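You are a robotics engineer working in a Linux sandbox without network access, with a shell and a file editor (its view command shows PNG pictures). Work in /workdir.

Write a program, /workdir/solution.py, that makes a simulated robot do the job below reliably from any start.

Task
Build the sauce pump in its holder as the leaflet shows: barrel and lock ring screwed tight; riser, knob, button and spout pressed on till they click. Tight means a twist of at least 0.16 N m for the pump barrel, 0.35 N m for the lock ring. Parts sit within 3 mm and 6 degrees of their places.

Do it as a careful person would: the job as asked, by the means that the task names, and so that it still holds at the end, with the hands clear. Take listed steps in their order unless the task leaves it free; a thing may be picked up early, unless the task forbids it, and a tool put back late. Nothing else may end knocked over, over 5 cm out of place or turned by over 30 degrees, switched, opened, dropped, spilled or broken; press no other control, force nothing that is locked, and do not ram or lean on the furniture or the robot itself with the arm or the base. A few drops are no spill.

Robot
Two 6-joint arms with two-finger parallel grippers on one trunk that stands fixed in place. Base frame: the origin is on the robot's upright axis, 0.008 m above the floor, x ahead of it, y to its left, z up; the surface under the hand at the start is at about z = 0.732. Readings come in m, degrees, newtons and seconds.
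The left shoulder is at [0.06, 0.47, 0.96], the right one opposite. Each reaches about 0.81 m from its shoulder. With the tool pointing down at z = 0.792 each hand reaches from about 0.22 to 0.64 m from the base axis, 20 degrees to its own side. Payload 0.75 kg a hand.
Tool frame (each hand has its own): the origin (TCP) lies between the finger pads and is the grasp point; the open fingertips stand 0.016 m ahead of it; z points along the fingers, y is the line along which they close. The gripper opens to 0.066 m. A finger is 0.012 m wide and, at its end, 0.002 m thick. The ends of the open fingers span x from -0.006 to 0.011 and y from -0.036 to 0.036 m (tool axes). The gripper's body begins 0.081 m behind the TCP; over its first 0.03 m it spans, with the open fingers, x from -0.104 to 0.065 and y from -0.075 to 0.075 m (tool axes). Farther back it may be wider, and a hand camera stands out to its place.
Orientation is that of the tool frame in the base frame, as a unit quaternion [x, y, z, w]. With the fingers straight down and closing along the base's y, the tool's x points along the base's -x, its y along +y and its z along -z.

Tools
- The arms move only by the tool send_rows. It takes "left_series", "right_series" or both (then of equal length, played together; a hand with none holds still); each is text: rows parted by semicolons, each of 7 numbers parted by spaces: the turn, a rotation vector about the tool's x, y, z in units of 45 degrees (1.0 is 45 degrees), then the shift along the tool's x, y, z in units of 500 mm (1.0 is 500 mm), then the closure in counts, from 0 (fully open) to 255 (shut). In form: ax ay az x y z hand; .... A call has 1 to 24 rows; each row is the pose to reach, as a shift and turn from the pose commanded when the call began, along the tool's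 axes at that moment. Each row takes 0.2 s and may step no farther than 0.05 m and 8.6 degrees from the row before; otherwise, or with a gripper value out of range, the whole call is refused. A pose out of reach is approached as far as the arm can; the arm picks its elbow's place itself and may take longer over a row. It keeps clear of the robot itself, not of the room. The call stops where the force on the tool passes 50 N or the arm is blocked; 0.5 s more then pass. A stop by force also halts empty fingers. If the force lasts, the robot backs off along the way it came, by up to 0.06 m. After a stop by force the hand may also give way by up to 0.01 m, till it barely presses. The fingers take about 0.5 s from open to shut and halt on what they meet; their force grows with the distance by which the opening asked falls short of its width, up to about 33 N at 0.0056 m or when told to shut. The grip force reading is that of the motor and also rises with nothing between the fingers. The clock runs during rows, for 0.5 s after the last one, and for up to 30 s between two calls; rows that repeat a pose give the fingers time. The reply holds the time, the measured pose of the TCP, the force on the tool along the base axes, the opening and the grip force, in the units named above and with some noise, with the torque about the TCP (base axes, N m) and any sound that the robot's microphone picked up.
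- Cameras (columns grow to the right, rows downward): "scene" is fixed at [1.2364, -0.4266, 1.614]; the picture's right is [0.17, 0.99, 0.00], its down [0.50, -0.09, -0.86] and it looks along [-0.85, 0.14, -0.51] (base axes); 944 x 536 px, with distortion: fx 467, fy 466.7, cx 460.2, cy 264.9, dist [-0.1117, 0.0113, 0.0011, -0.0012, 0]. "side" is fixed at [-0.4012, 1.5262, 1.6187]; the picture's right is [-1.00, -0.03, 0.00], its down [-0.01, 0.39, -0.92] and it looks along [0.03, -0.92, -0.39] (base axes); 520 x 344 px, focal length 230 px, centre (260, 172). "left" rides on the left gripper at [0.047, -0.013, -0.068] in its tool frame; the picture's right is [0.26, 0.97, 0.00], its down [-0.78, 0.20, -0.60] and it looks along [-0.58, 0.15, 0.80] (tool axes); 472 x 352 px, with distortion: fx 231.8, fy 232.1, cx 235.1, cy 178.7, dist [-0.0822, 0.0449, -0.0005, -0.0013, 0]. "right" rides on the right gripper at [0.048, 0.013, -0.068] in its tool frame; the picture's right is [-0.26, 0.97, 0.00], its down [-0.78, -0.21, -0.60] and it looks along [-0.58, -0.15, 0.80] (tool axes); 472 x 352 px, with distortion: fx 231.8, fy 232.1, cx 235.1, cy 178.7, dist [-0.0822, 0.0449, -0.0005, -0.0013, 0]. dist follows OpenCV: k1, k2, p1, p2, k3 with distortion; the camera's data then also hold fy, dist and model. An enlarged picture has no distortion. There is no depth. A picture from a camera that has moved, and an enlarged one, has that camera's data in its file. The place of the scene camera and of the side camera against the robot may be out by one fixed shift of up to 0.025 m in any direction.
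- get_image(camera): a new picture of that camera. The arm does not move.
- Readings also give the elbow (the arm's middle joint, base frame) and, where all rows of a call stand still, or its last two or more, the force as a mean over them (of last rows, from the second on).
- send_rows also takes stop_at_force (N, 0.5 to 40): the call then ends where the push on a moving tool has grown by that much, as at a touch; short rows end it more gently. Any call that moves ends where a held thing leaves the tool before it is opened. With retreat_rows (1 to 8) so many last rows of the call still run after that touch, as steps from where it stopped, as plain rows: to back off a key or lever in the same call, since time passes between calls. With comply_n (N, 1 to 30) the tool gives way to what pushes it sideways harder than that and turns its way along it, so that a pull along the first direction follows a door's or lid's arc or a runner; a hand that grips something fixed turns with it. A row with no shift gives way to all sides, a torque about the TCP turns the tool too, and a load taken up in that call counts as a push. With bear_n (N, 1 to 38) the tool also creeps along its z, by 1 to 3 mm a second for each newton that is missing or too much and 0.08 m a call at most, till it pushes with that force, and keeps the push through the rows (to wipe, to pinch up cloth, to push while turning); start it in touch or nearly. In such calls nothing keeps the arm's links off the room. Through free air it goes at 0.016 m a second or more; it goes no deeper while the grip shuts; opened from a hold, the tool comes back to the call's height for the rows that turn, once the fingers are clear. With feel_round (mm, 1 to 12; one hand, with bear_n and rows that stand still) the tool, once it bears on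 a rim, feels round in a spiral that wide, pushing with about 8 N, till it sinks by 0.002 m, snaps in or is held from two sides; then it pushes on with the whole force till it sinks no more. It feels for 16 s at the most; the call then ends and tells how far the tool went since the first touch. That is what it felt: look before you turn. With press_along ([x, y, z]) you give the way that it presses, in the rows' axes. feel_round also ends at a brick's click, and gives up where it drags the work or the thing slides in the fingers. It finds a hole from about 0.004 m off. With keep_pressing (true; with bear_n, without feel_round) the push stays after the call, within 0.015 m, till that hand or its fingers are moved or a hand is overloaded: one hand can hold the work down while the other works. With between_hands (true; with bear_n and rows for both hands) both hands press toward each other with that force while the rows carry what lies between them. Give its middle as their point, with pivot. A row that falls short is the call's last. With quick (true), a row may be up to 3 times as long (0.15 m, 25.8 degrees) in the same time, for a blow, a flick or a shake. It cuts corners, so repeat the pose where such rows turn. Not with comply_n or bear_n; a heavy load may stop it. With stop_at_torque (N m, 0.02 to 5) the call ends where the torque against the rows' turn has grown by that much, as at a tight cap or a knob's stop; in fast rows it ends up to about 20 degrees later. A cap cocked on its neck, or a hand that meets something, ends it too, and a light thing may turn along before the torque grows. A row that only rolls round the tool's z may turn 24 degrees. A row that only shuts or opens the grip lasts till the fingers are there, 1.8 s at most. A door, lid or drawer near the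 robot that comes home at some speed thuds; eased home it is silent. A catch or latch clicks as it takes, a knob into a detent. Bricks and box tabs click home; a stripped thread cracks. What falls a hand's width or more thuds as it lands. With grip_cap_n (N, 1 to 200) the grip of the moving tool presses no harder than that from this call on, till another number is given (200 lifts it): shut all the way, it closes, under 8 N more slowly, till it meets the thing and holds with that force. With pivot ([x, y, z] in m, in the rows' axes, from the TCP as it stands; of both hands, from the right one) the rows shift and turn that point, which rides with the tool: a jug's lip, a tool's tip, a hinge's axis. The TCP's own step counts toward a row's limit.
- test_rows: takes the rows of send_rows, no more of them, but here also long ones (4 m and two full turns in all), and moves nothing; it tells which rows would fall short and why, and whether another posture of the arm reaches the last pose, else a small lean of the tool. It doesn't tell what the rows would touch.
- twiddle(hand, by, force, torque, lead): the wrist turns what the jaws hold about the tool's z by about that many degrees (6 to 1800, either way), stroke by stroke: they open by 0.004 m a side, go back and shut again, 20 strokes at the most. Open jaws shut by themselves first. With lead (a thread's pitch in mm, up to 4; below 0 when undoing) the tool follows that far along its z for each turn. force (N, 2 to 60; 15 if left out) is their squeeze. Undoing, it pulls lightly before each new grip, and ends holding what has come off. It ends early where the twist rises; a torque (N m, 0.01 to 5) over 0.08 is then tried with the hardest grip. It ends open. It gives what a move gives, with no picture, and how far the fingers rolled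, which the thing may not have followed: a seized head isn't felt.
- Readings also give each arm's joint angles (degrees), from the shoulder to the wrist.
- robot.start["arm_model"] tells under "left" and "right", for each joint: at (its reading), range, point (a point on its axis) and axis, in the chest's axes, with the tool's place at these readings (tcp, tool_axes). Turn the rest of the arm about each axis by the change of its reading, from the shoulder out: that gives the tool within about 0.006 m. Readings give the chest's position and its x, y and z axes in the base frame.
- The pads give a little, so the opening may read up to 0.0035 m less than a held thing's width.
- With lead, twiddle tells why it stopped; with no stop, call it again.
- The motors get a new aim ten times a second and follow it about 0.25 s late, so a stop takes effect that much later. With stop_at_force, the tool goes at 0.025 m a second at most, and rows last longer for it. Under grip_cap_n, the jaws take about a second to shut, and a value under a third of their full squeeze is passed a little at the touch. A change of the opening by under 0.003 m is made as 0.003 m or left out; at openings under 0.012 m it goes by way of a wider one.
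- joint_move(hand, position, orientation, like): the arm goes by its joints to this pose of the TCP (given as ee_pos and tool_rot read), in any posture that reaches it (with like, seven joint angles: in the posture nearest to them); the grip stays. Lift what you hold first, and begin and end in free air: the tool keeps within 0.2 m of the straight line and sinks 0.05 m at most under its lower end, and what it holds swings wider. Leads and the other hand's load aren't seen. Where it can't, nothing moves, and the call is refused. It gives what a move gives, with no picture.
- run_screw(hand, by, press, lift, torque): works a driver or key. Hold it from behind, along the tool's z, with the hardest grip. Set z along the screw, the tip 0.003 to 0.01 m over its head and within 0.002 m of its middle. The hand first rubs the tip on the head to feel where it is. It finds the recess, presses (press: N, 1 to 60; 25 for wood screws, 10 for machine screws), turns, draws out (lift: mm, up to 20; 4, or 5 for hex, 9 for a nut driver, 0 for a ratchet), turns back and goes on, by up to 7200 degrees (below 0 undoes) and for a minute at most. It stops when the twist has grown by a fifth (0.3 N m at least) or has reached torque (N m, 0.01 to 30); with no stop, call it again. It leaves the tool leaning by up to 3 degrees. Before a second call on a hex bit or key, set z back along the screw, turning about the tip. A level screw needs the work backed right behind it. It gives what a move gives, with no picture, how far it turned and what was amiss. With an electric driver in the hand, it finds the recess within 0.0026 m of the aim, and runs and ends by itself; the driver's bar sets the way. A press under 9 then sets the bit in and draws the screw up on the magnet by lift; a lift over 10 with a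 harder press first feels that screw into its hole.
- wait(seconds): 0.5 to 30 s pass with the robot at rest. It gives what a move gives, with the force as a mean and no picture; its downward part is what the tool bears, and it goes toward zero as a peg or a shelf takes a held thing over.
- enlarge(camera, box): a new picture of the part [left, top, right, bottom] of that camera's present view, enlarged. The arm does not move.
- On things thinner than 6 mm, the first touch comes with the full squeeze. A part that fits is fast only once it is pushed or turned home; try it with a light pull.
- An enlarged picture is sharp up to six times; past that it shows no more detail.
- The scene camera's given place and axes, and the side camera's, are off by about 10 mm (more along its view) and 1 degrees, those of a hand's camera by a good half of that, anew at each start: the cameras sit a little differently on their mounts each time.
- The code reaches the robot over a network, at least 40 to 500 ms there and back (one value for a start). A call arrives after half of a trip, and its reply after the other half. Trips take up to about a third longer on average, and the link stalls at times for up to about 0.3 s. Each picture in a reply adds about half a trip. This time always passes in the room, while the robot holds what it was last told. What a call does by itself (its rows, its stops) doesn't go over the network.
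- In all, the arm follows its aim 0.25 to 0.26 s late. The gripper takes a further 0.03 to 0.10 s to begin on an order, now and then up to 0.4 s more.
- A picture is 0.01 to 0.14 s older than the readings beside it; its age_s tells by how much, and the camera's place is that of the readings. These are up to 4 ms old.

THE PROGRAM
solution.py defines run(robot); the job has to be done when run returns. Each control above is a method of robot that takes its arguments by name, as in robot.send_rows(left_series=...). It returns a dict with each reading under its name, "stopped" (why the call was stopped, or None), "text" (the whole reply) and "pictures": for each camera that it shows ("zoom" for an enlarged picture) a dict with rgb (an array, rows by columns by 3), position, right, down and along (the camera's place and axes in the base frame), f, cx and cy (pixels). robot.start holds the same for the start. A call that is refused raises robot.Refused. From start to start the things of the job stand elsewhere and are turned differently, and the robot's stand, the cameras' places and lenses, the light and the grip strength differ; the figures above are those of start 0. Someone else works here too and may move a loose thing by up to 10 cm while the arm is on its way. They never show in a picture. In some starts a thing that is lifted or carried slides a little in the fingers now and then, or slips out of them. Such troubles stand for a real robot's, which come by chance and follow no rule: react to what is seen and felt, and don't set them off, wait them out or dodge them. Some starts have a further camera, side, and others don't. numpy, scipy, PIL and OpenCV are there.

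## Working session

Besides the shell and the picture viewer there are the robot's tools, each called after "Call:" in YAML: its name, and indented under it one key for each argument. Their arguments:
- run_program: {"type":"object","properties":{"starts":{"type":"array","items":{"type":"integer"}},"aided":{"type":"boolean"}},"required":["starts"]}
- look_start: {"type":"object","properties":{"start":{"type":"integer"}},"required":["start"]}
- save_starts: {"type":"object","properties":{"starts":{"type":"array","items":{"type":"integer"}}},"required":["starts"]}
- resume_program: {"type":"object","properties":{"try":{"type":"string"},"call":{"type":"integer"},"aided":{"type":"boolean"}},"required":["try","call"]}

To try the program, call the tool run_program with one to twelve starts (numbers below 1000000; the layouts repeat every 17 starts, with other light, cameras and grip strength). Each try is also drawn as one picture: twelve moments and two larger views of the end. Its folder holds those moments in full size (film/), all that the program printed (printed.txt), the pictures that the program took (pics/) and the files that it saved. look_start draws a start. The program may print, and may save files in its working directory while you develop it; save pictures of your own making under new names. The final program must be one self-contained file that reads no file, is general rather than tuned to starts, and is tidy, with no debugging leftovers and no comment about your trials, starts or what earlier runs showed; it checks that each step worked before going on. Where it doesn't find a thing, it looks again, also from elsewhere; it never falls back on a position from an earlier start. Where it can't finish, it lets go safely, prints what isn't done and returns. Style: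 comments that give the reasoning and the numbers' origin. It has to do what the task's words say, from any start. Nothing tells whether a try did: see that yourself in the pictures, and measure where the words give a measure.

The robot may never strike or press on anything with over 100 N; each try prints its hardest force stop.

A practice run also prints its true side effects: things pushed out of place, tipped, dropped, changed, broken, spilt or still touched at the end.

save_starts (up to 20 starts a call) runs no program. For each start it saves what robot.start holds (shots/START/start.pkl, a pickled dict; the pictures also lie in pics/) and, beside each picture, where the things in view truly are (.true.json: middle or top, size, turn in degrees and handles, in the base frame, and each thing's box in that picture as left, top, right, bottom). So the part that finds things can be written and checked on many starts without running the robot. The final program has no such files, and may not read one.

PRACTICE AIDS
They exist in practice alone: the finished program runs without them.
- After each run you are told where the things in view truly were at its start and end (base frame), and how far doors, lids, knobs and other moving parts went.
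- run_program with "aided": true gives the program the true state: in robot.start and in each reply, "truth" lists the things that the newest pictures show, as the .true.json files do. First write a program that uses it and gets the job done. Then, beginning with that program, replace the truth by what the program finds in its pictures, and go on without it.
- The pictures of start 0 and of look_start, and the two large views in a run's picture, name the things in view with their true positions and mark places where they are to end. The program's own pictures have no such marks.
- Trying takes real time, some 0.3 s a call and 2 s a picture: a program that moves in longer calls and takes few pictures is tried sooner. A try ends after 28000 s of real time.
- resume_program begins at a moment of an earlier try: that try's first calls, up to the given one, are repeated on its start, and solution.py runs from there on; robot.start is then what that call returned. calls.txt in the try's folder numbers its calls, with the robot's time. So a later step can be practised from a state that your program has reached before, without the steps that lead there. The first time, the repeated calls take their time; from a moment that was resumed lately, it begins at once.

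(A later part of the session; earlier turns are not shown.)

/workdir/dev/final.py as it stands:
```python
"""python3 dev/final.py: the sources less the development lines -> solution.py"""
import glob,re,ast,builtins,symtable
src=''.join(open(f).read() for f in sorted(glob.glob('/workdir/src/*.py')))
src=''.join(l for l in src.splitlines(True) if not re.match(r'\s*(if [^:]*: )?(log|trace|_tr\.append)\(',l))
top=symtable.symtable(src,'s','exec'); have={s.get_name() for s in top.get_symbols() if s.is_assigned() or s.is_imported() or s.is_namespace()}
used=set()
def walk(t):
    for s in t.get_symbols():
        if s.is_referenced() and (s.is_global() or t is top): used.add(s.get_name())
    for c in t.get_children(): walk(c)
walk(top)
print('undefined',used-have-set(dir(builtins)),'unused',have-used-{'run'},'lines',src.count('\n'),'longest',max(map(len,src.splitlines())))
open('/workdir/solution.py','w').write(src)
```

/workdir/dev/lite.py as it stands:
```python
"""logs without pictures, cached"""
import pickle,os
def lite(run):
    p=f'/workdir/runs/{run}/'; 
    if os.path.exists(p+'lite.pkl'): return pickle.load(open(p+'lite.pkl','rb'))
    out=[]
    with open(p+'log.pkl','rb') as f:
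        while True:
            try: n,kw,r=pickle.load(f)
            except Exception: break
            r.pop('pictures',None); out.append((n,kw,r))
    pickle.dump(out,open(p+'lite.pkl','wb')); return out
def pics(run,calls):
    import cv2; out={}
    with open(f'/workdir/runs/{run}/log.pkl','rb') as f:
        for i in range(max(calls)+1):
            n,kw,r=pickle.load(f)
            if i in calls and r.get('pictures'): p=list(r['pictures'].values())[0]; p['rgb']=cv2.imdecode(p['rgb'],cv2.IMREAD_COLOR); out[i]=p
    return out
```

Call:
run_program:
  starts: [117,118,119,120,121,122,123,124,125,126]
  aided: true

```text
start 117: the program ran to its end; ended at 1933 s after 917 calls; force stops 0; side effects: none; picture: runs/059_start117/film.png
truly, at the start (base frame, m): valve block middle [0.444, 0.127, 0.758], turned -175.0 degrees; valve ball middle [0.651, -0.158, 0.749], turned -8.0 degrees; valve ball middle [0.611, -0.076, 0.749], turned -56.0 degrees; return spring middle [0.645, 0.198, 0.764], turned 157.0 degrees; piston middle [0.487, 0.265, 0.794], turned 12.0 degrees; rod guide middle [0.548, 0.155, 0.753], turned -95.0 degrees; pump lid middle [0.399, -0.253, 0.748], turned -82.0 degrees; portion ring middle [0.475, -0.402, 0.746], turned 26.0 degrees; portion ring middle [0.324, -0.535, 0.746], turned -85.0 degrees; pump barrel middle [0.333, -0.045, 0.766], turned -61.0 degrees; riser pipe middle [0.359, -0.454, 0.756], turned 18.0 degrees; lock ring middle [0.621, 0.068, 0.752], turned -95.0 degrees; pump knob middle [0.57, -0.163, 0.753], turned -141.0 degrees; colour button middle [0.389, -0.372, 0.749], turned 69.0 degrees; spout middle [0.649, -0.308, 0.754], turned -114.0 degrees; drying board middle [0.594, -0.325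, 0.752], turned -78.0 degrees
truly, at the end (base frame, m): valve block middle [0.494, -0.048, 0.763], turned -94.0 degrees; valve ball middle [0.492, -0.086, 0.766], turned -16.0 degrees; pump lid middle [0.494, -0.042, 0.86], turned -93.0 degrees; portion ring middle [0.496, -0.019, 0.897], turned -34.0 degrees; pump barrel middle [0.496, -0.02, 0.819], turned -94.0 degrees; riser pipe middle [0.492, -0.086, 0.823], turned -160.0 degrees; pump knob middle [0.496, -0.019, 0.92], turned -168.0 degrees; colour button middle [0.496, -0.019, 0.934], turned -28.0 degrees; spout middle [0.491, -0.107, 0.877], turned -93.0 degrees; ham rose middle [0.379, -0.687, 0.753], turned -109.0 degrees; ham rose middle [0.444, -0.687, 0.753], turned 106.0 degrees; ham dish middle [0.443, -0.69, 0.748], turned -92.0 degrees; ham rose middle [0.509, -0.689, 0.753], turned -83.0 degrees
riser pipe: it slipped out of the fingers

start 118: the program ran to its end; ended at 2398 s after 1011 calls; force stops 0; side effects: none; picture: runs/059_start118/film.png
truly, at the start (base frame, m): valve block middle [0.369, 0.217, 0.757], turned -174.0 degrees; valve ball middle [0.479, -0.073, 0.748], turned 67.0 degrees; return spring middle [0.401, 0.304, 0.762], turned -105.0 degrees; piston middle [0.598, -0.061, 0.793], turned -12.0 degrees; rod guide middle [0.582, 0.133, 0.752], turned -50.0 degrees; pump lid middle [0.349, -0.178, 0.747], turned 148.0 degrees; portion ring middle [0.318, -0.372, 0.744], turned 98.0 degrees; portion ring middle [0.442, -0.344, 0.744], turned 167.0 degrees; pump barrel middle [0.327, 0.061, 0.765], turned 21.0 degrees; riser pipe middle [0.593, -0.396, 0.754], turned 24.0 degrees; lock ring middle [0.323, 0.322, 0.751], turned 17.0 degrees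; pump knob middle [0.466, -0.493, 0.751], turned -155.0 degrees; colour button middle [0.666, -0.127, 0.747], turned 91.0 degrees; spout middle [0.722, -0.254, 0.749], turned -125.0 degrees; drying board middle [0.558, -0.216, 0.751], turned -90.0 degrees; pump leaflet middle [0.73, 0.2, 0.872], turned -91.0 degrees
truly, at the end (base frame, m): valve block middle [0.483, 0.049, 0.762], turned -91.0 degrees; return spring middle [0.483, 0.076, 0.789], turned 173.0 degrees; piston middle [0.483, 0.077, 0.865], turned -38.0 degrees; rod guide middle [0.483, 0.078, 0.87], turned -53.0 degrees; pump lid middle [0.483, 0.054, 0.859], turned -91.0 degrees; portion ring middle [0.483, 0.078, 0.886], turned 120.0 degrees; pump barrel middle [0.483, 0.077, 0.817], turned 74.0 degrees; riser pipe middle [0.482, 0.011, 0.821], turned -180.0 degrees; lock ring middle [0.483, 0.077, 0.866], turned 103.0 degrees; pump knob middle [0.483, 0.077, 0.918], turned -35.0 degrees; colour button middle [0.483, 0.077, 0.932], turned 91.0 degrees; spout middle [0.482, -0.011, 0.876], turned -90.0 degrees; ham rose middle [0.393, -0.595, 0.752], turned -107.0 degrees; ham rose middle [0.458, -0.594, 0.752], turned 108.0 degrees; ham dish middle [0.458, -0.596, 0.747], turned -90.0 degrees; artichoke quarter middle [0.393, -0.724, 0.75], turned -99.0 degrees
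pump barrel: it has shifted in the fingers
portion ring: the hand does not get there

start 119: the program ran to its end; ended at 1842 s after 808 calls; force stops 0; side effects: none; picture: runs/059_start119/film.png
truly, at the start (base frame, m): valve block middle [0.311, 0.306, 0.749], turned 107.0 degrees; valve ball middle [0.617, -0.13, 0.74], turned 30.0 degrees; valve ball middle [0.635, -0.217, 0.74], turned -135.0 degrees; return spring middle [0.582, 0.163, 0.754], turned 159.0 degrees; piston middle [0.398, -0.056, 0.785], turned -65.0 degrees; rod guide middle [0.35, 0.151, 0.744], turned 177.0 degrees; pump lid middle [0.369, -0.186, 0.739], turned -90.0 degrees; portion ring middle [0.251, -0.091, 0.736], turned 17.0 degrees; portion ring middle [0.447, -0.294, 0.736], turned -92.0 degrees; pump barrel middle [0.31, 0.05, 0.757], turned -131.0 degrees; riser pipe middle [0.586, -0.041, 0.747], turned 12.0 degrees; lock ring middle [0.484, 0.354, 0.743], turned -135.0 degrees; pump knob middle [0.324, -0.052, 0.743], turned -128.0 degrees; colour button middle [0.645, -0.374, 0.739], turned 115.0 degrees; spout middle [0.619, -0.291, 0.746], turned -27.0 degrees; drying board middle [0.553, -0.225, 0.743], turned -86.0 degrees
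truly, at the end (base frame, m): valve block middle [0.472, 0.029, 0.754], turned -89.0 degrees; rod guide middle [0.472, 0.058, 0.862], turned -121.0 degrees; pump lid middle [0.473, 0.036, 0.851], turned -91.0 degrees; pump barrel middle [0.472, 0.057, 0.809], turned 76.0 degrees; riser pipe middle [0.473, -0.009, 0.813], turned -70.0 degrees; lock ring middle [0.472, 0.057, 0.858], turned 120.0 degrees; pump knob middle [0.472, 0.058, 0.91], turned -113.0 degrees; colour button middle [0.472, 0.058, 0.924], turned 90.0 degrees; spout middle [0.473, -0.03, 0.868], turned -89.0 degrees; ham rose middle [0.41, -0.617, 0.744], turned -105.0 degrees; ham rose middle [0.474, -0.613, 0.744], turned 110.0 degrees; ham dish middle [0.475, -0.616, 0.739], turned -88.0 degrees; artichoke quarter middle [0.415, -0.746, 0.742], turned -96.0 degrees

start 120: the program ran to its end; ended at 2340 s after 1001 calls; force stops 0; side effects: none; picture: runs/059_start120/film.png
truly, at the start (base frame, m): valve block middle [0.366, 0.321, 0.763], turned -160.0 degrees; valve ball middle [0.473, -0.421, 0.754], turned -49.0 degrees; return spring middle [0.385, 0.104, 0.769], turned 63.0 degrees; piston middle [0.313, 0.121, 0.799], turned -115.0 degrees; rod guide middle [0.346, 0.023, 0.758], turned 40.0 degrees; pump lid middle [0.401, -0.259, 0.753], turned -97.0 degrees; portion ring middle [0.316, -0.367, 0.751], turned 12.0 degrees; portion ring middle [0.353, -0.038, 0.751], turned -12.0 degrees; pump barrel middle [0.523, 0.17, 0.771], turned 8.0 degrees; riser pipe middle [0.67, -0.309, 0.761], turned -95.0 degrees; lock ring middle [0.39, 0.218, 0.757], turned 177.0 degrees; pump knob middle [0.625, -0.451, 0.758], turned -88.0 degrees; colour button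 middle [0.276, -0.202, 0.754], turned -137.0 degrees; spout middle [0.548, 0.006, 0.764], turned -179.0 degrees; drying board middle [0.551, -0.291, 0.757], turned -92.0 degrees; pump leaflet middle [0.745, 0.071, 0.879], turned -88.0 degrees
truly, at the end (base frame, m): valve block middle [0.486, -0.023, 0.768], turned -94.0 degrees; rod guide middle [0.489, 0.005, 0.876], turned -20.0 degrees; pump lid middle [0.486, -0.016, 0.865], turned -93.0 degrees; pump barrel middle [0.488, 0.005, 0.824], turned 176.0 degrees; riser pipe middle [0.484, -0.061, 0.828], turned -30.0 degrees; lock ring middle [0.488, 0.005, 0.872], turned 51.0 degrees; pump knob middle [0.489, 0.005, 0.925], turned 44.0 degrees; colour button middle [0.489, 0.005, 0.939], turned 175.0 degrees; spout middle [0.482, -0.082, 0.882], turned -94.0 degrees; ham rose middle [0.371, -0.663, 0.758], turned -109.0 degrees; ham rose middle [0.436, -0.663, 0.758], turned 106.0 degrees; ham dish middle [0.436, -0.666, 0.753], turned -92.0 degrees; ham rose middle [0.501, -0.666, 0.758], turned -83.0 degrees; artichoke quarter middle [0.366, -0.792, 0.757], turned -101.0 degrees
pump lid: it slipped out of the fingers
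pump lid: it slipped out of the fingers

start 121: the program ran to its end; ended at 1765 s after 842 calls; force stops 0; side effects: none; picture: runs/059_start121/film.png
truly, at the start (base frame, m): valve block middle [0.341, 0.457, 0.759], turned 86.0 degrees; valve ball middle [0.342, -0.36, 0.75], turned -137.0 degrees; return spring middle [0.595, 0.205, 0.764], turned -46.0 degrees; piston middle [0.454, 0.339, 0.795], turned 13.0 degrees; rod guide middle [0.312, 0.204, 0.754], turned -73.0 degrees; pump lid middle [0.384, -0.109, 0.749], turned 178.0 degrees; portion ring middle [0.244, -0.194, 0.746], turned -87.0 degrees; portion ring middle [0.427, -0.216, 0.746], turned 175.0 degrees; pump barrel middle [0.332, 0.09, 0.767], turned 69.0 degrees; riser pipe middle [0.348, -0.291, 0.756], turned -10.0 degrees; lock ring middle [0.508, 0.262, 0.753], turned -152.0 degrees; pump knob middle [0.642, -0.217, 0.753], turned 58.0 degrees; colour button middle [0.634, -0.133, 0.749], turned -15.0 degrees; spout middle [0.507, -0.39, 0.751], turned -1.0 degrees; drying board middle [0.525, -0.159, 0.753], turned -90.0 degrees
truly, at the end (base frame, m): valve block middle [0.452, 0.107, 0.764], turned -92.0 degrees; piston middle [0.453, 0.135, 0.867], turned -124.0 degrees; pump lid middle [0.453, 0.113, 0.861], turned -92.0 degrees; pump barrel middle [0.453, 0.135, 0.819], turned -150.0 degrees; riser pipe middle [0.451, 0.069, 0.823], turned -92.0 degrees; lock ring middle [0.453, 0.135, 0.868], turned 47.0 degrees; pump knob middle [0.453, 0.135, 0.92], turned 38.0 degrees; colour button middle [0.453, 0.135, 0.934], turned -11.0 degrees; spout middle [0.45, 0.047, 0.878], turned -92.0 degrees; ham rose middle [0.357, -0.537, 0.754], turned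 -108.0 degrees; ham rose middle [0.422, -0.536, 0.754], turned 107.0 degrees; ham dish middle [0.422, -0.538, 0.749], turned -90.0 degrees; artichoke quarter middle [0.357, -0.666, 0.752], turned -99.0 degrees; artichoke quarter middle [0.421, -0.668, 0.752], turned 77.0 degrees; ham rose middle [0.487, -0.536, 0.754], turned -81.0 degrees; artichoke dish middle [0.421, -0.668, 0.749], turned -90.0 degrees

start 122: the program ran to its end; ended at 2115 s after 871 calls; force stops 0; side effects: none; picture: runs/059_start122/film.png
truly, at the start (base frame, m): valve block middle [0.417, 0.457, 0.757], turned -66.0 degrees; valve ball middle [0.335, -0.138, 0.748], turned -179.0 degrees; valve ball middle [0.479, -0.008, 0.748], turned 97.0 degrees; return spring middle [0.533, 0.414, 0.762], turned -74.0 degrees; piston middle [0.345, 0.382, 0.793], turned -61.0 degrees; rod guide middle [0.419, 0.627, 0.752], turned -86.0 degrees; pump lid middle [0.337, 0.089, 0.747], turned 173.0 degrees; portion ring middle [0.472, 0.043, 0.744], turned -35.0 degrees; portion ring middle [0.384, -0.042, 0.744], turned -107.0 degrees; pump barrel middle [0.398, 0.299, 0.765], turned -176.0 degrees; riser pipe middle [0.508, 0.303, 0.757], turned 148.0 degrees; lock ring middle [0.282, 0.263, 0.751], turned -123.0 degrees; pump knob middle [0.531, -0.29, 0.751], turned 23.0 degrees; colour button middle [0.432, -0.033, 0.747], turned 128.0 degrees; spout middle [0.644, 0.167, 0.75], turned -99.0 degrees; drying board middle [0.573, -0.064, 0.751], turned -83.0 degrees
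truly, at the end (base frame, m): valve block middle [0.468, 0.19, 0.762], turned -85.0 degrees; return spring middle [0.467, 0.218, 0.789], turned -168.0 degrees; piston middle [0.466, 0.217, 0.865], turned -17.0 degrees; rod guide middle [0.466, 0.217, 0.87], turned 54.0 degrees; pump lid middle [0.468, 0.196, 0.859], turned -85.0 degrees; portion ring middle [0.467, 0.217, 0.895], turned 18.0 degrees; pump barrel middle [0.465, 0.218, 0.817], turned 50.0 degrees; riser pipe middle [0.471, 0.152, 0.821], turned -41.0 degrees; lock ring middle [0.465, 0.218, 0.866], turned -139.0 degrees; pump knob middle [0.466, 0.217, 0.918], turned -51.0 degrees; colour button middle [0.466, 0.217, 0.932], turned 55.0 degrees; spout middle [0.474, 0.131, 0.876], turned -83.0 degrees; ham rose middle [0.454, -0.46, 0.752], turned -100.0 degrees; artichoke quarter middle [0.47, -0.588, 0.75], turned -92.0 degrees; ham rose middle [0.519, -0.45, 0.752], turned 115.0 degrees; ham dish middle [0.519, -0.453, 0.747], turned -83.0 degrees
riser pipe: it slipped out of the fingers
valve block: it is no longer there
spout: it is no longer there

start 123: the program ran to its end; ended at 2282 s after 1050 calls; force stops 0; side effects: none; picture: runs/059_start123/film.png
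truly, at the start (base frame, m): valve block middle [0.329, -0.041, 0.75], turned 70.0 degrees; valve ball middle [0.454, -0.425, 0.741], turned -127.0 degrees; valve ball middle [0.3, -0.283, 0.741], turned 42.0 degrees; return spring middle [0.417, 0.382, 0.755], turned 138.0 degrees; piston middle [0.451, 0.147, 0.786], turned 158.0 degrees; rod guide middle [0.322, 0.085, 0.745], turned -134.0 degrees; pump lid middle [0.418, -0.209, 0.74], turned -93.0 degrees; portion ring middle [0.296, -0.212, 0.737], turned 44.0 degrees; portion ring middle [0.502, -0.382, 0.737], turned -108.0 degrees; pump barrel middle [0.598, -0.077, 0.758], turned -1.0 degrees; riser pipe middle [0.443, -0.051, 0.752], turned -143.0 degrees; lock ring middle [0.316, 0.223, 0.744], turned -34.0 degrees; pump knob middle [0.323, -0.397, 0.744], turned -94.0 degrees; colour button middle [0.682, -0.289, 0.74], turned 57.0 degrees; spout middle [0.609, 0.112, 0.743], turned -73.0 degrees; drying board middle [0.575, -0.255, 0.744], turned -87.0 degrees
truly, at the end (base frame, m): valve block middle [0.485, 0.003, 0.755], turned -88.0 degrees; valve ball middle [0.483, 0.031, 0.758], turned -133.0 degrees; return spring middle [0.485, 0.032, 0.782], turned -92.0 degrees; piston middle [0.484, 0.032, 0.858], turned -109.0 degrees; pump lid middle [0.484, 0.01, 0.852], turned -87.0 degrees; portion ring middle [0.484, 0.032, 0.888], turned -66.0 degrees; portion ring middle [0.484, 0.032, 0.879], turned -36.0 degrees; pump barrel middle [0.484, 0.031, 0.81], turned -103.0 degrees; riser pipe middle [0.486, -0.034, 0.814], turned -66.0 degrees; lock ring middle [0.484, 0.032, 0.859], turned -130.0 degrees; pump knob middle [0.484, 0.032, 0.911], turned 4.0 degrees; colour button middle [0.484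, 0.032, 0.925], turned 106.0 degrees; spout middle [0.487, -0.056, 0.869], turned -88.0 degrees; ham rose middle [0.432, -0.643, 0.745], turned -104.0 degrees; ham rose middle [0.497, -0.638, 0.745], turned 111.0 degrees; ham dish middle [0.497, -0.64, 0.74], turned -87.0 degrees
pump barrel: it has shifted in the fingers
riser pipe: it has shifted in the fingers
spout: it is no longer there

start 124: the program ran to its end; ended at 1923 s after 854 calls; force stops 0; side effects: none; picture: runs/059_start124/film.png
truly, at the start (base frame, m): valve block middle [0.586, 0.272, 0.759], turned -100.0 degrees; valve ball middle [0.524, 0.05, 0.755], turned 45.0 degrees; valve ball middle [0.558, -0.12, 0.758], turned 167.0 degrees; return spring middle [0.347, 0.145, 0.764], turned 123.0 degrees; piston middle [0.623, 0.168, 0.795], turned 170.0 degrees; rod guide middle [0.3, 0.222, 0.754], turned -91.0 degrees; pump lid middle [0.371, -0.107, 0.749], turned -71.0 degrees; portion ring middle [0.38, -0.285, 0.746], turned 13.0 degrees; portion ring middle [0.479, -0.255, 0.746], turned -152.0 degrees; pump barrel middle [0.307, 0.324, 0.767], turned 146.0 degrees; riser pipe middle [0.603, -0.045, 0.762], turned 34.0 degrees; lock ring middle [0.453, 0.463, 0.753], turned 114.0 degrees; pump knob middle [0.473, -0.408, 0.753], turned -5.0 degrees; colour button middle [0.599, -0.317, 0.749], turned -90.0 degrees; spout middle [0.57, 0.145, 0.757], turned 106.0 degrees; pump leaflet middle [0.798, 0.167, 0.874], turned -88.0 degrees
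truly, at the end (base frame, m): valve block middle [0.481, 0.067, 0.764], turned -92.0 degrees; return spring middle [0.482, 0.096, 0.791], turned -12.0 degrees; piston middle [0.483, 0.095, 0.867], turned 105.0 degrees; rod guide middle [0.483, 0.095, 0.872], turned 114.0 degrees; pump lid middle [0.482, 0.072, 0.861], turned -93.0 degrees; portion ring middle [0.483, 0.094, 0.897], turned -25.0 degrees; portion ring middle [0.483, 0.094, 0.888], turned -99.0 degrees; pump barrel middle [0.482, 0.095, 0.819], turned 59.0 degrees; riser pipe middle [0.48, 0.029, 0.823], turned -95.0 degrees; lock ring middle [0.482, 0.095, 0.868], turned 9.0 degrees; pump knob middle [0.483, 0.095, 0.92], turned 103.0 degrees; colour button middle [0.483, 0.095, 0.934], turned 38.0 degrees; spout middle [0.48, 0.008, 0.878], turned -91.0 degrees; ham rose middle [0.392, -0.577, 0.754], turned -107.0 degrees; ham rose middle [0.457, -0.575, 0.754], turned 108.0 degrees; ham dish middle [0.457, -0.578, 0.749], turned -90.0 degrees

start 125: the program ran to its end; ended at 1853 s after 834 calls; force stops 0; side effects: none; picture: runs/059_start125/film.png
truly, at the start (base frame, m): valve block middle [0.326, 0.12, 0.756], turned 147.0 degrees; valve ball middle [0.689, -0.179, 0.747], turned -163.0 degrees; return spring middle [0.52, 0.294, 0.762], turned 164.0 degrees; piston middle [0.385, 0.232, 0.792], turned 126.0 degrees; rod guide middle [0.651, 0.087, 0.751], turned 29.0 degrees; pump lid middle [0.443, -0.222, 0.746], turned 96.0 degrees; portion ring middle [0.385, -0.397, 0.744], turned -5.0 degrees; portion ring middle [0.334, -0.266, 0.744], turned -50.0 degrees; pump barrel middle [0.294, 0.343, 0.764], turned 70.0 degrees; riser pipe middle [0.347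, -0.075, 0.754], turned -60.0 degrees; lock ring middle [0.46, 0.149, 0.75], turned -100.0 degrees; pump knob middle [0.771, -0.411, 0.751], turned 149.0 degrees; colour button middle [0.32, -0.319, 0.747], turned 124.0 degrees; spout middle [0.604, -0.121, 0.749], turned 120.0 degrees; drying board middle [0.589, -0.3, 0.75], turned -84.0 degrees
truly, at the end (base frame, m): valve block middle [0.487, -0.044, 0.761], turned -85.0 degrees; rod guide middle [0.485, -0.017, 0.869], turned 39.0 degrees; pump lid middle [0.486, -0.038, 0.858], turned -86.0 degrees; portion ring middle [0.484, -0.017, 0.895], turned -77.0 degrees; pump barrel middle [0.484, -0.017, 0.817], turned 171.0 degrees; riser pipe middle [0.49, -0.082, 0.821], turned -70.0 degrees; lock ring middle [0.484, -0.017, 0.865], turned 157.0 degrees; pump knob middle [0.484, -0.017, 0.918], turned 150.0 degrees; colour button middle [0.484, -0.017, 0.932], turned -145.0 degrees; spout middle [0.491, -0.103, 0.875], turned -85.0 degrees; ham rose middle [0.464, -0.694, 0.751], turned -101.0 degrees

start 126: the program ran to its end; ended at 1833 s after 829 calls; force stops 0; side effects: none; picture: runs/059_start126/film.png
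truly, at the start (base frame, m): valve block middle [0.348, 0.148, 0.751], turned -64.0 degrees; valve ball middle [0.369, -0.04, 0.742], turned -123.0 degrees; return spring middle [0.412, 0.45, 0.756], turned 103.0 degrees; piston middle [0.58, 0.239, 0.787], turned -44.0 degrees; rod guide middle [0.333, 0.335, 0.746], turned 128.0 degrees; pump lid middle [0.383, -0.145, 0.741], turned -95.0 degrees; portion ring middle [0.37, -0.255, 0.738], turned -135.0 degrees; portion ring middle [0.391, 0.017, 0.738], turned 172.0 degrees; pump barrel middle [0.448, 0.343, 0.759], turned 76.0 degrees; riser pipe middle [0.336, -0.397, 0.749], turned 0.0 degrees; lock ring middle [0.628, -0.022, 0.745], turned 142.0 degrees; pump knob middle [0.548, -0.386, 0.745], turned -97.0 degrees; colour button middle [0.678, -0.162, 0.742], turned 121.0 degrees; spout middle [0.282, -0.294, 0.744], turned -15.0 degrees; drying board middle [0.54, -0.23, 0.745], turned -95.0 degrees
truly, at the end (base frame, m): valve block middle [0.491, 0.04, 0.756], turned -97.0 degrees; return spring middle [0.495, 0.068, 0.783], turned 14.0 degrees; piston middle [0.494, 0.067, 0.859], turned -153.0 degrees; rod guide middle [0.494, 0.067, 0.864], turned -29.0 degrees; pump lid middle [0.492, 0.046, 0.853], turned -98.0 degrees; pump barrel middle [0.494, 0.068, 0.812], turned -162.0 degrees; riser pipe middle [0.486, 0.002, 0.816], turned 169.0 degrees; lock ring middle [0.494, 0.068, 0.86], turned 146.0 degrees; pump knob middle [0.494, 0.067, 0.913], turned 3.0 degrees; colour button middle [0.494, 0.067, 0.927], turned 166.0 degrees; spout middle [0.484, -0.019, 0.87], turned -96.0 degrees; ham rose middle [0.34, -0.592, 0.746], turned -113.0 degrees; ham rose middle [0.405, -0.596, 0.746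], turned 102.0 degrees; ham dish middle [0.404, -0.599, 0.741], turned -95.0 degrees; artichoke quarter middle [0.327, -0.72, 0.744], turned -104.0 degrees; ham rose middle [0.469, -0.602, 0.746], turned -86.0 degrees
```

```bash
cd /workdir && export OMP_NUM_THREADS=1; python3 dev/judge.py 059 | cut -c1-260; grep -c taxed runs/059_*/log.txt | tr '\n' ' '; grep -h "TROUBLE" runs/059_start{118,122,123}/log.txt | cut -c1-200; cat dev/judge.py | head -50
```

```text
059_start117 snaps 4 []
059_start118 snaps 4 []
059_start119 snaps 4 []
059_start120 snaps 4 []
059_start121 snaps 4 []
059_start122 snaps 4 []
059_start123 snaps 4 []
059_start124 snaps 4 []
059_start125 snaps 4 []
059_start126 snaps 4 []
runs/059_start117/log.txt:0 runs/059_start118/log.txt:0 runs/059_start119/log.txt:3 runs/059_start120/log.txt:0 runs/059_start121/log.txt:0 runs/059_start122/log.txt:0 runs/059_start123/log.txt:0 runs/059_start124/log.txt:0 runs/059_start125/log.txt:4 runs/059_start126/log.txt:0 [217] TROUBLE it has shifted in the fingers [([0.483, 0.075, 0.841], 75.0, 0, [0.791, 0.892])] 
[832] TROUBLE the hand does not get there [([0.481, 0.075, 0.918], 70.0, 1, [0.913, 0.923]), ([0.483, 0.077, 0.886], 120.0, 0, [0.882, 0.891])] 
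[133] TROUBLE it slipped out of the fingers [([0.51, 0.303, 0.758], 148.0, 83, [0.732, 0.784])] stopped in row 4 (left hand): the held thing left the tool; the commanded pose is now the measured one
[164] TROUBLE it is no longer there [([0.462, 0.402, 0.757], -66.0, 0, [0.74, 0.774])] 
[818] TROUBLE it is no longer there [([0.376, 0.364, 0.75], -74.0, 90, [0.73, 0.769])] 
[291] TROUBLE it has shifted in the fingers [([0.485, 0.03, 0.845], -102.0, 4, [0.793, 0.898])] 
[446] TROUBLE it has shifted in the fingers [([0.484, -0.034, 0.843], -86.0, 3, [0.787, 0.898])] 
[985] TROUBLE it is no longer there [([0.393, 0.187, 0.743], 111.0, 90, [0.723, 0.762])] 
"""dev/judge.py 045: last true pose of each part against its place (aided runs)"""
import sys,glob,os; sys.path.insert(0,'/workdir/dev')
import numpy as np
from lite import *
W={'valve block':[(28,22)],'valve ball':[(0,25),(66,25)],'pump barrel':[(0,77.5)],'riser pipe':[(66,81.5)],'return spring':[(0,49.5)],'piston':[(0,125)],'rod guide':[(0,130)],'pump lid':[(22,119)],'lock ring':[(0,126)],'portion ring':[(0,146.5),(0,155.5)],'pump knob':[(0,178.5)],'colour button':[(0,192.5)],'spout':[(87,136)]}
for p in sorted(glob.glob(f'/workdir/runs/{sys.argv[1]}*')):
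    run=os.path.basename(p); L=lite(run); last={}; snaps=0
    for n,k,r in L:
        snaps+='snap' in str(r.get('heard')); T={}
        for x in r.get('truth') or []: T.setdefault(x['name'],[]).append(x)
        last.update(T)
    tz=np.mean([x['foot_top_z'][0] for x in L[0][2]['truth'] if x['name'] in('valve block','piston','rod guide','lock ring','pump lid')])
    B=last['valve block'][0]; a=np.radians(B['yaw']); u=np.array([np.cos(a),np.sin(a),0]); o=np.r_[B['centre'][:2],tz]-.028*u; bad=[]
    for nm,ws in W.items():
        for x in last.get(nm,[]):
            e=min((np.array(x['centre'])-o-u*w[0]/1e3-[0,0,w[1]/1e3] for w in ws),key=np.linalg.norm)*1e3
            t=min(x['tilt'],180-x['tilt']) if nm in('return spring','portion ring') else 0 if 'ball' in nm else x['tilt']
            y=(x['yaw']-B['yaw']+180)%360-180 if nm in('spout','pump lid') else 0
            if np.linalg.norm(e)>2.6 or t>2 or abs(y)>3: bad.append(f'{nm} {e.round().astype(int).tolist()} t{t} y{y:.0f}')
    print(run,'snaps',snaps,bad[:4])
```

```bash
cd /workdir && python3 dev/final.py && cp solution.py tmp/solution_060.py && wc solution.py && grep -n "log(\|trace(\|_tr\b\|true(\|extra(" solution.py | head; awk 'length>135' solution.py | wc -l
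```

```text
undefined set() unused {'FINGER_SECTIONS'} lines 2630 longest 137
  2630  18159 138331 solution.py
503:    grey = np.log(grey.clip(30))
974:    light = np.log(sample(view.rgb, pixels).min(-1) + 25.0)
1198:            self.colours[cells] += np.log((flat[..., :3] + 8) / (bare + 8)) * weight[..., None]
1
```

Call:
run_program:
  starts: [127,128,129,130,131,132,133,134,135,136]

```text
start 127: the program ran to its end; ended at 2459 s after 998 calls; force stops 0; side effects: none; picture: runs/060_start127/film.png
truly, at the start (base frame, m): valve block middle [0.308, 0.053, 0.75], turned 79.0 degrees; valve ball middle [0.374, -0.372, 0.747], turned -42.0 degrees; valve ball middle [0.519, -0.123, 0.746], turned -116.0 degrees; return spring middle [0.547, 0.17, 0.755], turned -98.0 degrees; piston middle [0.507, 0.092, 0.786], turned 20.0 degrees; rod guide middle [0.409, 0.174, 0.745], turned -103.0 degrees; pump lid middle [0.368, -0.253, 0.74], turned 88.0 degrees; portion ring middle [0.374, -0.372, 0.737], turned -76.0 degrees; pump barrel middle [0.411, 0.091, 0.758], turned -168.0 degrees; riser pipe middle [0.721, -0.282, 0.748], turned -154.0 degrees; lock ring middle [0.627, 0.016, 0.744], turned 146.0 degrees; pump knob middle [0.647, -0.101, 0.744], turned 60.0 degrees; spout middle [0.515, -0.324, 0.743], turned -61.0 degrees; drying board middle [0.594, -0.309, 0.744], turned -88.0 degrees
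truly, at the end (base frame, m): valve block middle [0.512, -0.048, 0.755], turned -89.0 degrees; return spring middle [0.511, -0.019, 0.782], turned -79.0 degrees; piston middle [0.512, -0.019, 0.858], turned -50.0 degrees; pump lid middle [0.511, -0.042, 0.852], turned -87.0 degrees; portion ring middle [0.512, -0.019, 0.879], turned -124.0 degrees; portion ring middle [0.512, -0.019, 0.888], turned -168.0 degrees; pump barrel middle [0.512, -0.02, 0.81], turned -163.0 degrees; riser pipe middle [0.513, -0.086, 0.814], turned -89.0 degrees; lock ring middle [0.512, -0.02, 0.859], turned -166.0 degrees; pump knob middle [0.512, -0.019, 0.911], turned -126.0 degrees; colour button middle [0.512, -0.019, 0.925], turned 167.0 degrees; spout middle [0.514, -0.107, 0.869], turned -88.0 degrees; ham rose middle [0.44, -0.692, 0.745], turned -105.0 degrees; ham rose middle [0.505, -0.688, 0.745], turned 110.0 degrees
spout: it is no longer there

start 128: the program ran to its end; ended at 2064 s after 897 calls; force stops 0; side effects: none; picture: runs/060_start128/film.png
truly, at the start (base frame, m): valve block middle [0.328, -0.08, 0.748], turned -172.0 degrees; valve ball middle [0.577, -0.362, 0.747], turned 154.0 degrees; valve ball middle [0.574, -0.154, 0.739], turned 12.0 degrees; return spring middle [0.357, 0.1, 0.754], turned -36.0 degrees; piston middle [0.288, 0.053, 0.784], turned -24.0 degrees; rod guide middle [0.297, 0.182, 0.743], turned 175.0 degrees; pump lid middle [0.353, -0.29, 0.738], turned -145.0 degrees; portion ring middle [0.533, -0.207, 0.736], turned -99.0 degrees; portion ring middle [0.3, -0.473, 0.736], turned -168.0 degrees; pump barrel middle [0.475, 0.287, 0.756], turned -96.0 degrees; riser pipe middle [0.463, -0.079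, 0.754], turned 168.0 degrees; lock ring middle [0.555, 0.155, 0.742], turned 112.0 degrees; pump knob middle [0.634, -0.393, 0.743], turned -158.0 degrees; colour button middle [0.669, -0.296, 0.739], turned 88.0 degrees; spout middle [0.421, -0.482, 0.741], turned -138.0 degrees; drying board middle [0.543, -0.388, 0.742], turned -87.0 degrees
truly, at the end (base frame, m): valve block middle [0.46, -0.08, 0.753], turned -91.0 degrees; return spring middle [0.459, -0.051, 0.781], turned 161.0 degrees; piston middle [0.46, -0.052, 0.856], turned 62.0 degrees; rod guide middle [0.46, -0.052, 0.861], turned 35.0 degrees; pump lid middle [0.461, -0.073, 0.85], turned -92.0 degrees; pump barrel middle [0.46, -0.052, 0.809], turned 164.0 degrees; riser pipe middle [0.459, -0.118, 0.813], turned -8.0 degrees; lock ring middle [0.46, -0.052, 0.857], turned 57.0 degrees; pump knob middle [0.46, -0.052, 0.91], turned -61.0 degrees; spout middle [0.459, -0.139, 0.867], turned -91.0 degrees; ham rose middle [0.375, -0.723, 0.743], turned -107.0 degrees; ham rose middle [0.44, -0.721, 0.743], turned 108.0 degrees; ham dish middle [0.44, -0.724, 0.738], turned -90.0 degrees

start 129: the program ran to its end; ended at 2227 s after 929 calls; force stops 0; side effects: none; picture: runs/060_start129/film.png
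truly, at the start (base frame, m): valve block middle [0.307, -0.087, 0.752], turned 78.0 degrees; valve ball middle [0.362, -0.47, 0.743], turned -161.0 degrees; valve ball middle [0.585, -0.464, 0.751], turned 149.0 degrees; return spring middle [0.379, 0.043, 0.757], turned -23.0 degrees; piston middle [0.451, 0.066, 0.788], turned -131.0 degrees; rod guide middle [0.263, 0.087, 0.747], turned -172.0 degrees; pump lid middle [0.381, -0.355, 0.742], turned 79.0 degrees; portion ring middle [0.329, -0.59, 0.739], turned -146.0 degrees; portion ring middle [0.559, -0.638, 0.739], turned -152.0 degrees; pump barrel middle [0.373, 0.227, 0.76], turned -160.0 degrees; riser pipe middle [0.431, -0.082, 0.751], turned -17.0 degrees; lock ring middle [0.579, -0.022, 0.746], turned -62.0 degrees; pump knob middle [0.77, -0.475, 0.746], turned 119.0 degrees; colour button middle [0.358, -0.517, 0.742], turned 115.0 degrees; spout middle [0.572, -0.184, 0.745], turned 128.0 degrees; drying board middle [0.552, -0.472, 0.746], turned -91.0 degrees
truly, at the end (base frame, m): valve block middle [0.46, -0.177, 0.757], turned -90.0 degrees; return spring middle [0.46, -0.149, 0.784], turned -130.0 degrees; piston middle [0.459, -0.15, 0.86], turned 115.0 degrees; rod guide middle [0.46, -0.149, 0.866], turned 100.0 degrees; pump lid middle [0.46, -0.171, 0.854], turned -89.0 degrees; pump barrel middle [0.46, -0.149, 0.812], turned -44.0 degrees; riser pipe middle [0.46, -0.215, 0.816], turned -30.0 degrees; lock ring middle [0.46, -0.149, 0.861], turned -110.0 degrees; pump knob middle [0.459, -0.15, 0.913], turned -156.0 degrees; spout middle [0.461, -0.236, 0.871], turned -89.0 degrees; drying board middle [0.553, -0.472, 0.746], turned -91.0 degrees
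spout: it is no longer there
spout: it slipped out of the fingers

start 130: the program ran to its end; ended at 2404 s after 958 calls; force stops 0; side effects: none; picture: runs/060_start130/film.png
truly, at the start (base frame, m): valve block middle [0.352, -0.082, 0.749], turned -169.0 degrees; valve ball middle [0.331, -0.46, 0.74], turned 151.0 degrees; return spring middle [0.491, 0.13, 0.755], turned 71.0 degrees; piston middle [0.587, 0.004, 0.785], turned -140.0 degrees; rod guide middle [0.41, 0.164, 0.744], turned 19.0 degrees; pump lid middle [0.395, -0.317, 0.739], turned -139.0 degrees; portion ring middle [0.44, -0.607, 0.737], turned 170.0 degrees; portion ring middle [0.594, -0.598, 0.737], turned -176.0 degrees; pump barrel middle [0.451, -0.001, 0.758], turned 92.0 degrees; riser pipe middle [0.361, -0.544, 0.747], turned -6.0 degrees; lock ring middle [0.519, 0.24, 0.743], turned 43.0 degrees; pump knob middle [0.639, -0.153, 0.744], turned 115.0 degrees; colour button middle [0.519, -0.489, 0.74], turned 161.0 degrees; spout middle [0.511, -0.686, 0.742], turned -178.0 degrees; drying board middle [0.601, -0.436, 0.743], turned -87.0 degrees
truly, at the end (base frame, m): valve block middle [0.513, -0.176, 0.754], turned -89.0 degrees; pump lid middle [0.513, -0.17, 0.852], turned -89.0 degrees; portion ring middle [0.511, -0.148, 0.888], turned 164.0 degrees; pump barrel middle [0.512, -0.148, 0.81], turned 135.0 degrees; riser pipe middle [0.514, -0.214, 0.814], turned -44.0 degrees; lock ring middle [0.512, -0.148, 0.859], turned -78.0 degrees; pump knob middle [0.512, -0.148, 0.911], turned -117.0 degrees; colour button middle [0.512, -0.148, 0.925], turned -172.0 degrees; spout middle [0.514, -0.235, 0.868], turned -88.0 degrees
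spout: it slipped out of the fingers
spout: it slipped out of the fingers

start 131: the program ran to its end; ended at 2057 s after 949 calls; force stops 0; side effects: none; picture: runs/060_start131/film.png
truly, at the start (base frame, m): valve block middle [0.353, 0.161, 0.758], turned 91.0 degrees; valve ball middle [0.326, -0.406, 0.749], turned 46.0 degrees; valve ball middle [0.716, -0.363, 0.749], turned -154.0 degrees; return spring middle [0.726, 0.283, 0.763], turned 34.0 degrees; piston middle [0.498, 0.206, 0.794], turned -104.0 degrees; rod guide middle [0.62, 0.101, 0.753], turned -77.0 degrees; pump lid middle [0.404, -0.206, 0.748], turned -93.0 degrees; portion ring middle [0.267, -0.233, 0.745], turned -4.0 degrees; portion ring middle [0.449, -0.461, 0.745], turned -132.0 degrees; pump barrel middle [0.455, 0.103, 0.766], turned -162.0 degrees; riser pipe middle [0.644, -0.064, 0.755], turned -53.0 degrees; lock ring middle [0.344, -0.069, 0.752], turned -98.0 degrees; pump knob middle [0.349, -0.35, 0.752], turned -29.0 degrees; colour button middle [0.544, -0.143, 0.748], turned 54.0 degrees; spout middle [0.265, -0.488, 0.75], turned -150.0 degrees; drying board middle [0.549, -0.291, 0.752], turned -95.0 degrees
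truly, at the end (base frame, m): valve block middle [0.498, -0.021, 0.763], turned -97.0 degrees; piston middle [0.502, 0.007, 0.866], turned 130.0 degrees; rod guide middle [0.502, 0.007, 0.871], turned -44.0 degrees; pump lid middle [0.499, -0.014, 0.86], turned -97.0 degrees; portion ring middle [0.502, 0.008, 0.896], turned 179.0 degrees; portion ring middle [0.502, 0.007, 0.887], turned 16.0 degrees; pump barrel middle [0.501, 0.007, 0.818], turned 173.0 degrees; riser pipe middle [0.493, -0.058, 0.822], turned -28.0 degrees; lock ring middle [0.501, 0.007, 0.867], turned -165.0 degrees; pump knob middle [0.502, 0.008, 0.919], turned 66.0 degrees; colour button middle [0.502, 0.008, 0.933], turned 33.0 degrees; spout middle [0.491, -0.079, 0.877], turned -97.0 degrees; ham rose middle [0.35, -0.653, 0.753], turned -112.0 degrees; ham rose middle [0.415, -0.657, 0.753], turned 103.0 degrees; ham dish middle [0.415, -0.66, 0.748], turned -95.0 degrees; ham rose middle [0.48, -0.663, 0.753], turned -86.0 degrees
spout: it is no longer there

start 132: the program ran to its end; ended at 2105 s after 986 calls; force stops 0; side effects: none; picture: runs/060_start132/film.png
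truly, at the start (base frame, m): valve block middle [0.452, 0.2, 0.751], turned -169.0 degrees; valve ball middle [0.425, -0.382, 0.742], turned 129.0 degrees; valve ball middle [0.578, -0.154, 0.742], turned -141.0 degrees; return spring middle [0.594, 0.105, 0.757], turned 54.0 degrees; piston middle [0.411, 0.401, 0.787], turned -79.0 degrees; rod guide middle [0.4, 0.307, 0.746], turned 29.0 degrees; pump lid middle [0.398, -0.226, 0.741], turned -102.0 degrees; portion ring middle [0.311, -0.104, 0.739], turned -99.0 degrees; portion ring middle [0.366, -0.429, 0.739], turned -78.0 degrees; pump barrel middle [0.651, 0.275, 0.759], turned 9.0 degrees; riser pipe middle [0.353, -0.027, 0.749], turned -13.0 degrees; lock ring middle [0.628, -0.047, 0.745], turned 125.0 degrees; pump knob middle [0.274, -0.348, 0.746], turned 116.0 degrees; colour button middle [0.372, -0.506, 0.742], turned 109.0 degrees; spout middle [0.58, -0.263, 0.752], turned -76.0 degrees; drying board middle [0.559, -0.297, 0.745], turned -84.0 degrees
truly, at the end (base frame, m): valve block middle [0.493, -0.022, 0.756], turned -96.0 degrees; return spring middle [0.496, 0.006, 0.784], turned 2.0 degrees; piston middle [0.496, 0.006, 0.859], turned 114.0 degrees; rod guide middle [0.497, 0.005, 0.864], turned -57.0 degrees; pump lid middle [0.494, -0.016, 0.853], turned -96.0 degrees; portion ring middle [0.497, 0.006, 0.881], turned -166.0 degrees; pump barrel middle [0.496, 0.006, 0.812], turned 99.0 degrees; riser pipe middle [0.489, -0.06, 0.816], turned -149.0 degrees; lock ring middle [0.496, 0.006, 0.86], turned 179.0 degrees; pump knob middle [0.496, 0.006, 0.913], turned 0.0 degrees; spout middle [0.488, -0.081, 0.87], turned -95.0 degrees; ham rose middle [0.353, -0.657, 0.746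], turned -112.0 degrees; ham rose middle [0.418, -0.66, 0.746], turned 103.0 degrees; ham dish middle [0.417, -0.663, 0.741], turned -95.0 degrees; ham rose middle [0.482, -0.665, 0.746], turned -85.0 degrees; artichoke quarter middle [0.342, -0.785, 0.744], turned -103.0 degrees
pump lid: it has shifted in the fingers
pump lid: it has shifted in the fingers
pump lid: it has shifted in the fingers

start 133: the program ran to its end; ended at 2718 s after 1273 calls; force stops 0; side effects: none; picture: runs/060_start133/film.png
truly, at the start (base frame, m): valve block middle [0.399, 0.376, 0.759], turned -12.0 degrees; valve ball middle [0.54, -0.052, 0.758], turned 4.0 degrees; return spring middle [0.547, 0.256, 0.764], turned 8.0 degrees; piston middle [0.446, 0.253, 0.795], turned -152.0 degrees; rod guide middle [0.608, 0.144, 0.754], turned 41.0 degrees; pump lid middle [0.384, -0.12, 0.749], turned 103.0 degrees; portion ring middle [0.357, -0.342, 0.746], turned -86.0 degrees; portion ring middle [0.398, -0.251, 0.746], turned -156.0 degrees; pump barrel middle [0.351, 0.125, 0.767], turned 12.0 degrees; riser pipe middle [0.596, -0.056, 0.762], turned -119.0 degrees; lock ring middle [0.425, 0.482, 0.753], turned 146.0 degrees; pump knob middle [0.324, -0.29, 0.753], turned -83.0 degrees; colour button middle [0.414, -0.299, 0.75], turned -72.0 degrees; spout middle [0.452, 0.043, 0.762], turned 14.0 degrees; drying board middle [0.566, -0.152, 0.753], turned -91.0 degrees
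truly, at the end (base frame, m): valve block middle [0.481, 0.106, 0.764], turned -91.0 degrees; piston middle [0.482, 0.134, 0.867], turned 41.0 degrees; rod guide middle [0.482, 0.134, 0.872], turned 10.0 degrees; pump lid middle [0.482, 0.112, 0.861], turned -92.0 degrees; portion ring middle [0.482, 0.133, 0.898], turned 48.0 degrees; portion ring middle [0.482, 0.133, 0.889], turned 31.0 degrees; pump barrel middle [0.481, 0.134, 0.82], turned -134.0 degrees; riser pipe middle [0.481, 0.068, 0.824], turned -151.0 degrees; lock ring middle [0.481, 0.134, 0.868], turned -117.0 degrees; pump knob middle [0.482, 0.134, 0.921], turned 152.0 degrees; colour button middle [0.482, 0.134, 0.935], turned 62.0 degrees; spout middle [0.48, 0.047, 0.878], turned -91.0 degrees; ham rose middle [0.398, -0.537, 0.754], turned -106.0 degrees; ham rose middle [0.463, -0.535, 0.754], turned 109.0 degrees; artichoke quarter middle [0.399, -0.666, 0.752], turned -98.0 degrees; ham dish middle [0.463, -0.538, 0.749], turned -89.0 degrees
pump lid: it has shifted in the fingers
pump lid: it has shifted in the fingers
pump lid: it does not show at its place
pump lid: it has shifted in the fingers
pump knob: it is no longer there
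spout: it is no longer there

start 134: the program ran to its end; ended at 1937 s after 884 calls; force stops 0; side effects: none; picture: runs/060_start134/film.png
truly, at the start (base frame, m): valve block middle [0.444, 0.127, 0.758], turned -175.0 degrees; valve ball middle [0.651, -0.158, 0.749], turned -8.0 degrees; valve ball middle [0.611, -0.076, 0.749], turned -56.0 degrees; return spring middle [0.645, 0.198, 0.764], turned 157.0 degrees; piston middle [0.487, 0.265, 0.794], turned 12.0 degrees; rod guide middle [0.548, 0.155, 0.753], turned -95.0 degrees; pump lid middle [0.399, -0.253, 0.748], turned -82.0 degrees; portion ring middle [0.474, -0.402, 0.746], turned 26.0 degrees; portion ring middle [0.323, -0.536, 0.746], turned -85.0 degrees; pump barrel middle [0.333, -0.046, 0.766], turned -61.0 degrees; riser pipe middle [0.358, -0.454, 0.756], turned 18.0 degrees; lock ring middle [0.621, 0.067, 0.752], turned -95.0 degrees; pump knob middle [0.57, -0.163, 0.753], turned -141.0 degrees; colour button middle [0.389, -0.372, 0.749], turned 69.0 degrees; spout middle [0.644, -0.306, 0.754], turned -108.0 degrees; drying board middle [0.594, -0.325, 0.752], turned -78.0 degrees
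truly, at the end (base frame, m): valve block middle [0.494, -0.047, 0.763], turned -94.0 degrees; valve ball middle [0.496, -0.018, 0.766], turned -94.0 degrees; pump lid middle [0.494, -0.04, 0.86], turned -93.0 degrees; portion ring middle [0.496, -0.019, 0.897], turned 95.0 degrees; pump barrel middle [0.496, -0.019, 0.819], turned -93.0 degrees; riser pipe middle [0.491, -0.085, 0.823], turned -49.0 degrees; colour button middle [0.496, -0.019, 0.934], turned -171.0 degrees; spout middle [0.49, -0.106, 0.877], turned -94.0 degrees; ham rose middle [0.378, -0.687, 0.753], turned -109.0 degrees; ham rose middle [0.443, -0.687, 0.753], turned 106.0 degrees; ham dish middle [0.443, -0.69, 0.748], turned -92.0 degrees
pump knob: it is no longer there

start 135: the program ran to its end; ended at 2050 s after 885 calls; force stops 0; side effects: none; picture: runs/060_start135/film.png
truly, at the start (base frame, m): valve block middle [0.369, 0.217, 0.757], turned -174.0 degrees; valve ball middle [0.452, -0.423, 0.748], turned -112.0 degrees; valve ball middle [0.479, -0.073, 0.748], turned 67.0 degrees; return spring middle [0.401, 0.304, 0.762], turned -105.0 degrees; piston middle [0.598, -0.061, 0.793], turned -12.0 degrees; rod guide middle [0.582, 0.133, 0.752], turned -50.0 degrees; pump lid middle [0.349, -0.178, 0.747], turned 148.0 degrees; portion ring middle [0.318, -0.372, 0.744], turned 98.0 degrees; portion ring middle [0.442, -0.344, 0.744], turned 167.0 degrees; pump barrel middle [0.326, 0.061, 0.765], turned 21.0 degrees; riser pipe middle [0.592, -0.396, 0.754], turned 24.0 degrees; lock ring middle [0.323, 0.322, 0.751], turned 17.0 degrees; pump knob middle [0.466, -0.493, 0.751], turned -155.0 degrees; colour button middle [0.666, -0.127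, 0.747], turned 91.0 degrees; spout middle [0.721, -0.254, 0.749], turned -124.0 degrees; drying board middle [0.558, -0.216, 0.751], turned -90.0 degrees
truly, at the end (base frame, m): valve block middle [0.483, 0.047, 0.762], turned -91.0 degrees; rod guide middle [0.483, 0.076, 0.87], turned -61.0 degrees; pump lid middle [0.483, 0.053, 0.859], turned -91.0 degrees; pump barrel middle [0.484, 0.075, 0.817], turned 74.0 degrees; riser pipe middle [0.483, 0.009, 0.821], turned 179.0 degrees; lock ring middle [0.484, 0.075, 0.866], turned -105.0 degrees; pump knob middle [0.483, 0.075, 0.918], turned -161.0 degrees; colour button middle [0.483, 0.075, 0.932], turned 101.0 degrees; spout middle [0.482, -0.012, 0.876], turned -91.0 degrees; ham rose middle [0.393, -0.595, 0.752], turned -107.0 degrees; ham rose middle [0.458, -0.594, 0.752], turned 108.0 degrees; ham dish middle [0.458, -0.596, 0.747], turned -90.0 degrees; artichoke quarter middle [0.393, -0.724, 0.75], turned -99.0 degrees; ham rose middle [0.523, -0.593, 0.752], turned -81.0 degrees; artichoke dish middle [0.458, -0.726, 0.747], turned -90.0 degrees

start 136: the program ran to its end; ended at 1822 s after 805 calls; force stops 0; side effects: none; picture: runs/060_start136/film.png
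truly, at the start (base frame, m): valve block middle [0.311, 0.306, 0.749], turned 107.0 degrees; valve ball middle [0.617, -0.13, 0.74], turned 30.0 degrees; valve ball middle [0.635, -0.217, 0.74], turned -135.0 degrees; return spring middle [0.582, 0.163, 0.754], turned 159.0 degrees; piston middle [0.398, -0.056, 0.785], turned -65.0 degrees; rod guide middle [0.35, 0.151, 0.744], turned 177.0 degrees; pump lid middle [0.369, -0.186, 0.739], turned -90.0 degrees; portion ring middle [0.251, -0.092, 0.736], turned 17.0 degrees; portion ring middle [0.447, -0.294, 0.736], turned -92.0 degrees; pump barrel middle [0.309, 0.049, 0.757], turned -131.0 degrees; riser pipe middle [0.592, -0.04, 0.747], turned 12.0 degrees; lock ring middle [0.484, 0.354, 0.743], turned -135.0 degrees; pump knob middle [0.324, -0.052, 0.743], turned -128.0 degrees; colour button middle [0.645, -0.374, 0.739], turned 115.0 degrees; spout middle [0.619, -0.291, 0.746], turned -27.0 degrees; ham rose middle [0.41, -0.617, 0.744], turned -105.0 degrees
truly, at the end (base frame, m): valve block middle [0.472, 0.028, 0.754], turned -88.0 degrees; rod guide middle [0.472, 0.056, 0.862], turned -10.0 degrees; pump lid middle [0.472, 0.034, 0.851], turned -87.0 degrees; portion ring middle [0.472, 0.057, 0.887], turned 52.0 degrees; pump barrel middle [0.471, 0.056, 0.809], turned 78.0 degrees; riser pipe middle [0.474, -0.01, 0.813], turned -65.0 degrees; lock ring middle [0.471, 0.056, 0.858], turned -134.0 degrees; pump knob middle [0.472, 0.057, 0.91], turned -112.0 degrees; colour button middle [0.472, 0.057, 0.924], turned -157.0 degrees; spout middle [0.475, -0.031, 0.868], turned -87.0 degrees; ham rose middle [0.41, -0.617, 0.744], turned -105.0 degrees; ham rose middle [0.474, -0.613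, 0.744], turned 110.0 degrees; ham dish middle [0.475, -0.616, 0.739], turned -88.0 degrees; artichoke quarter middle [0.415, -0.746, 0.742], turned -96.0 degrees
```

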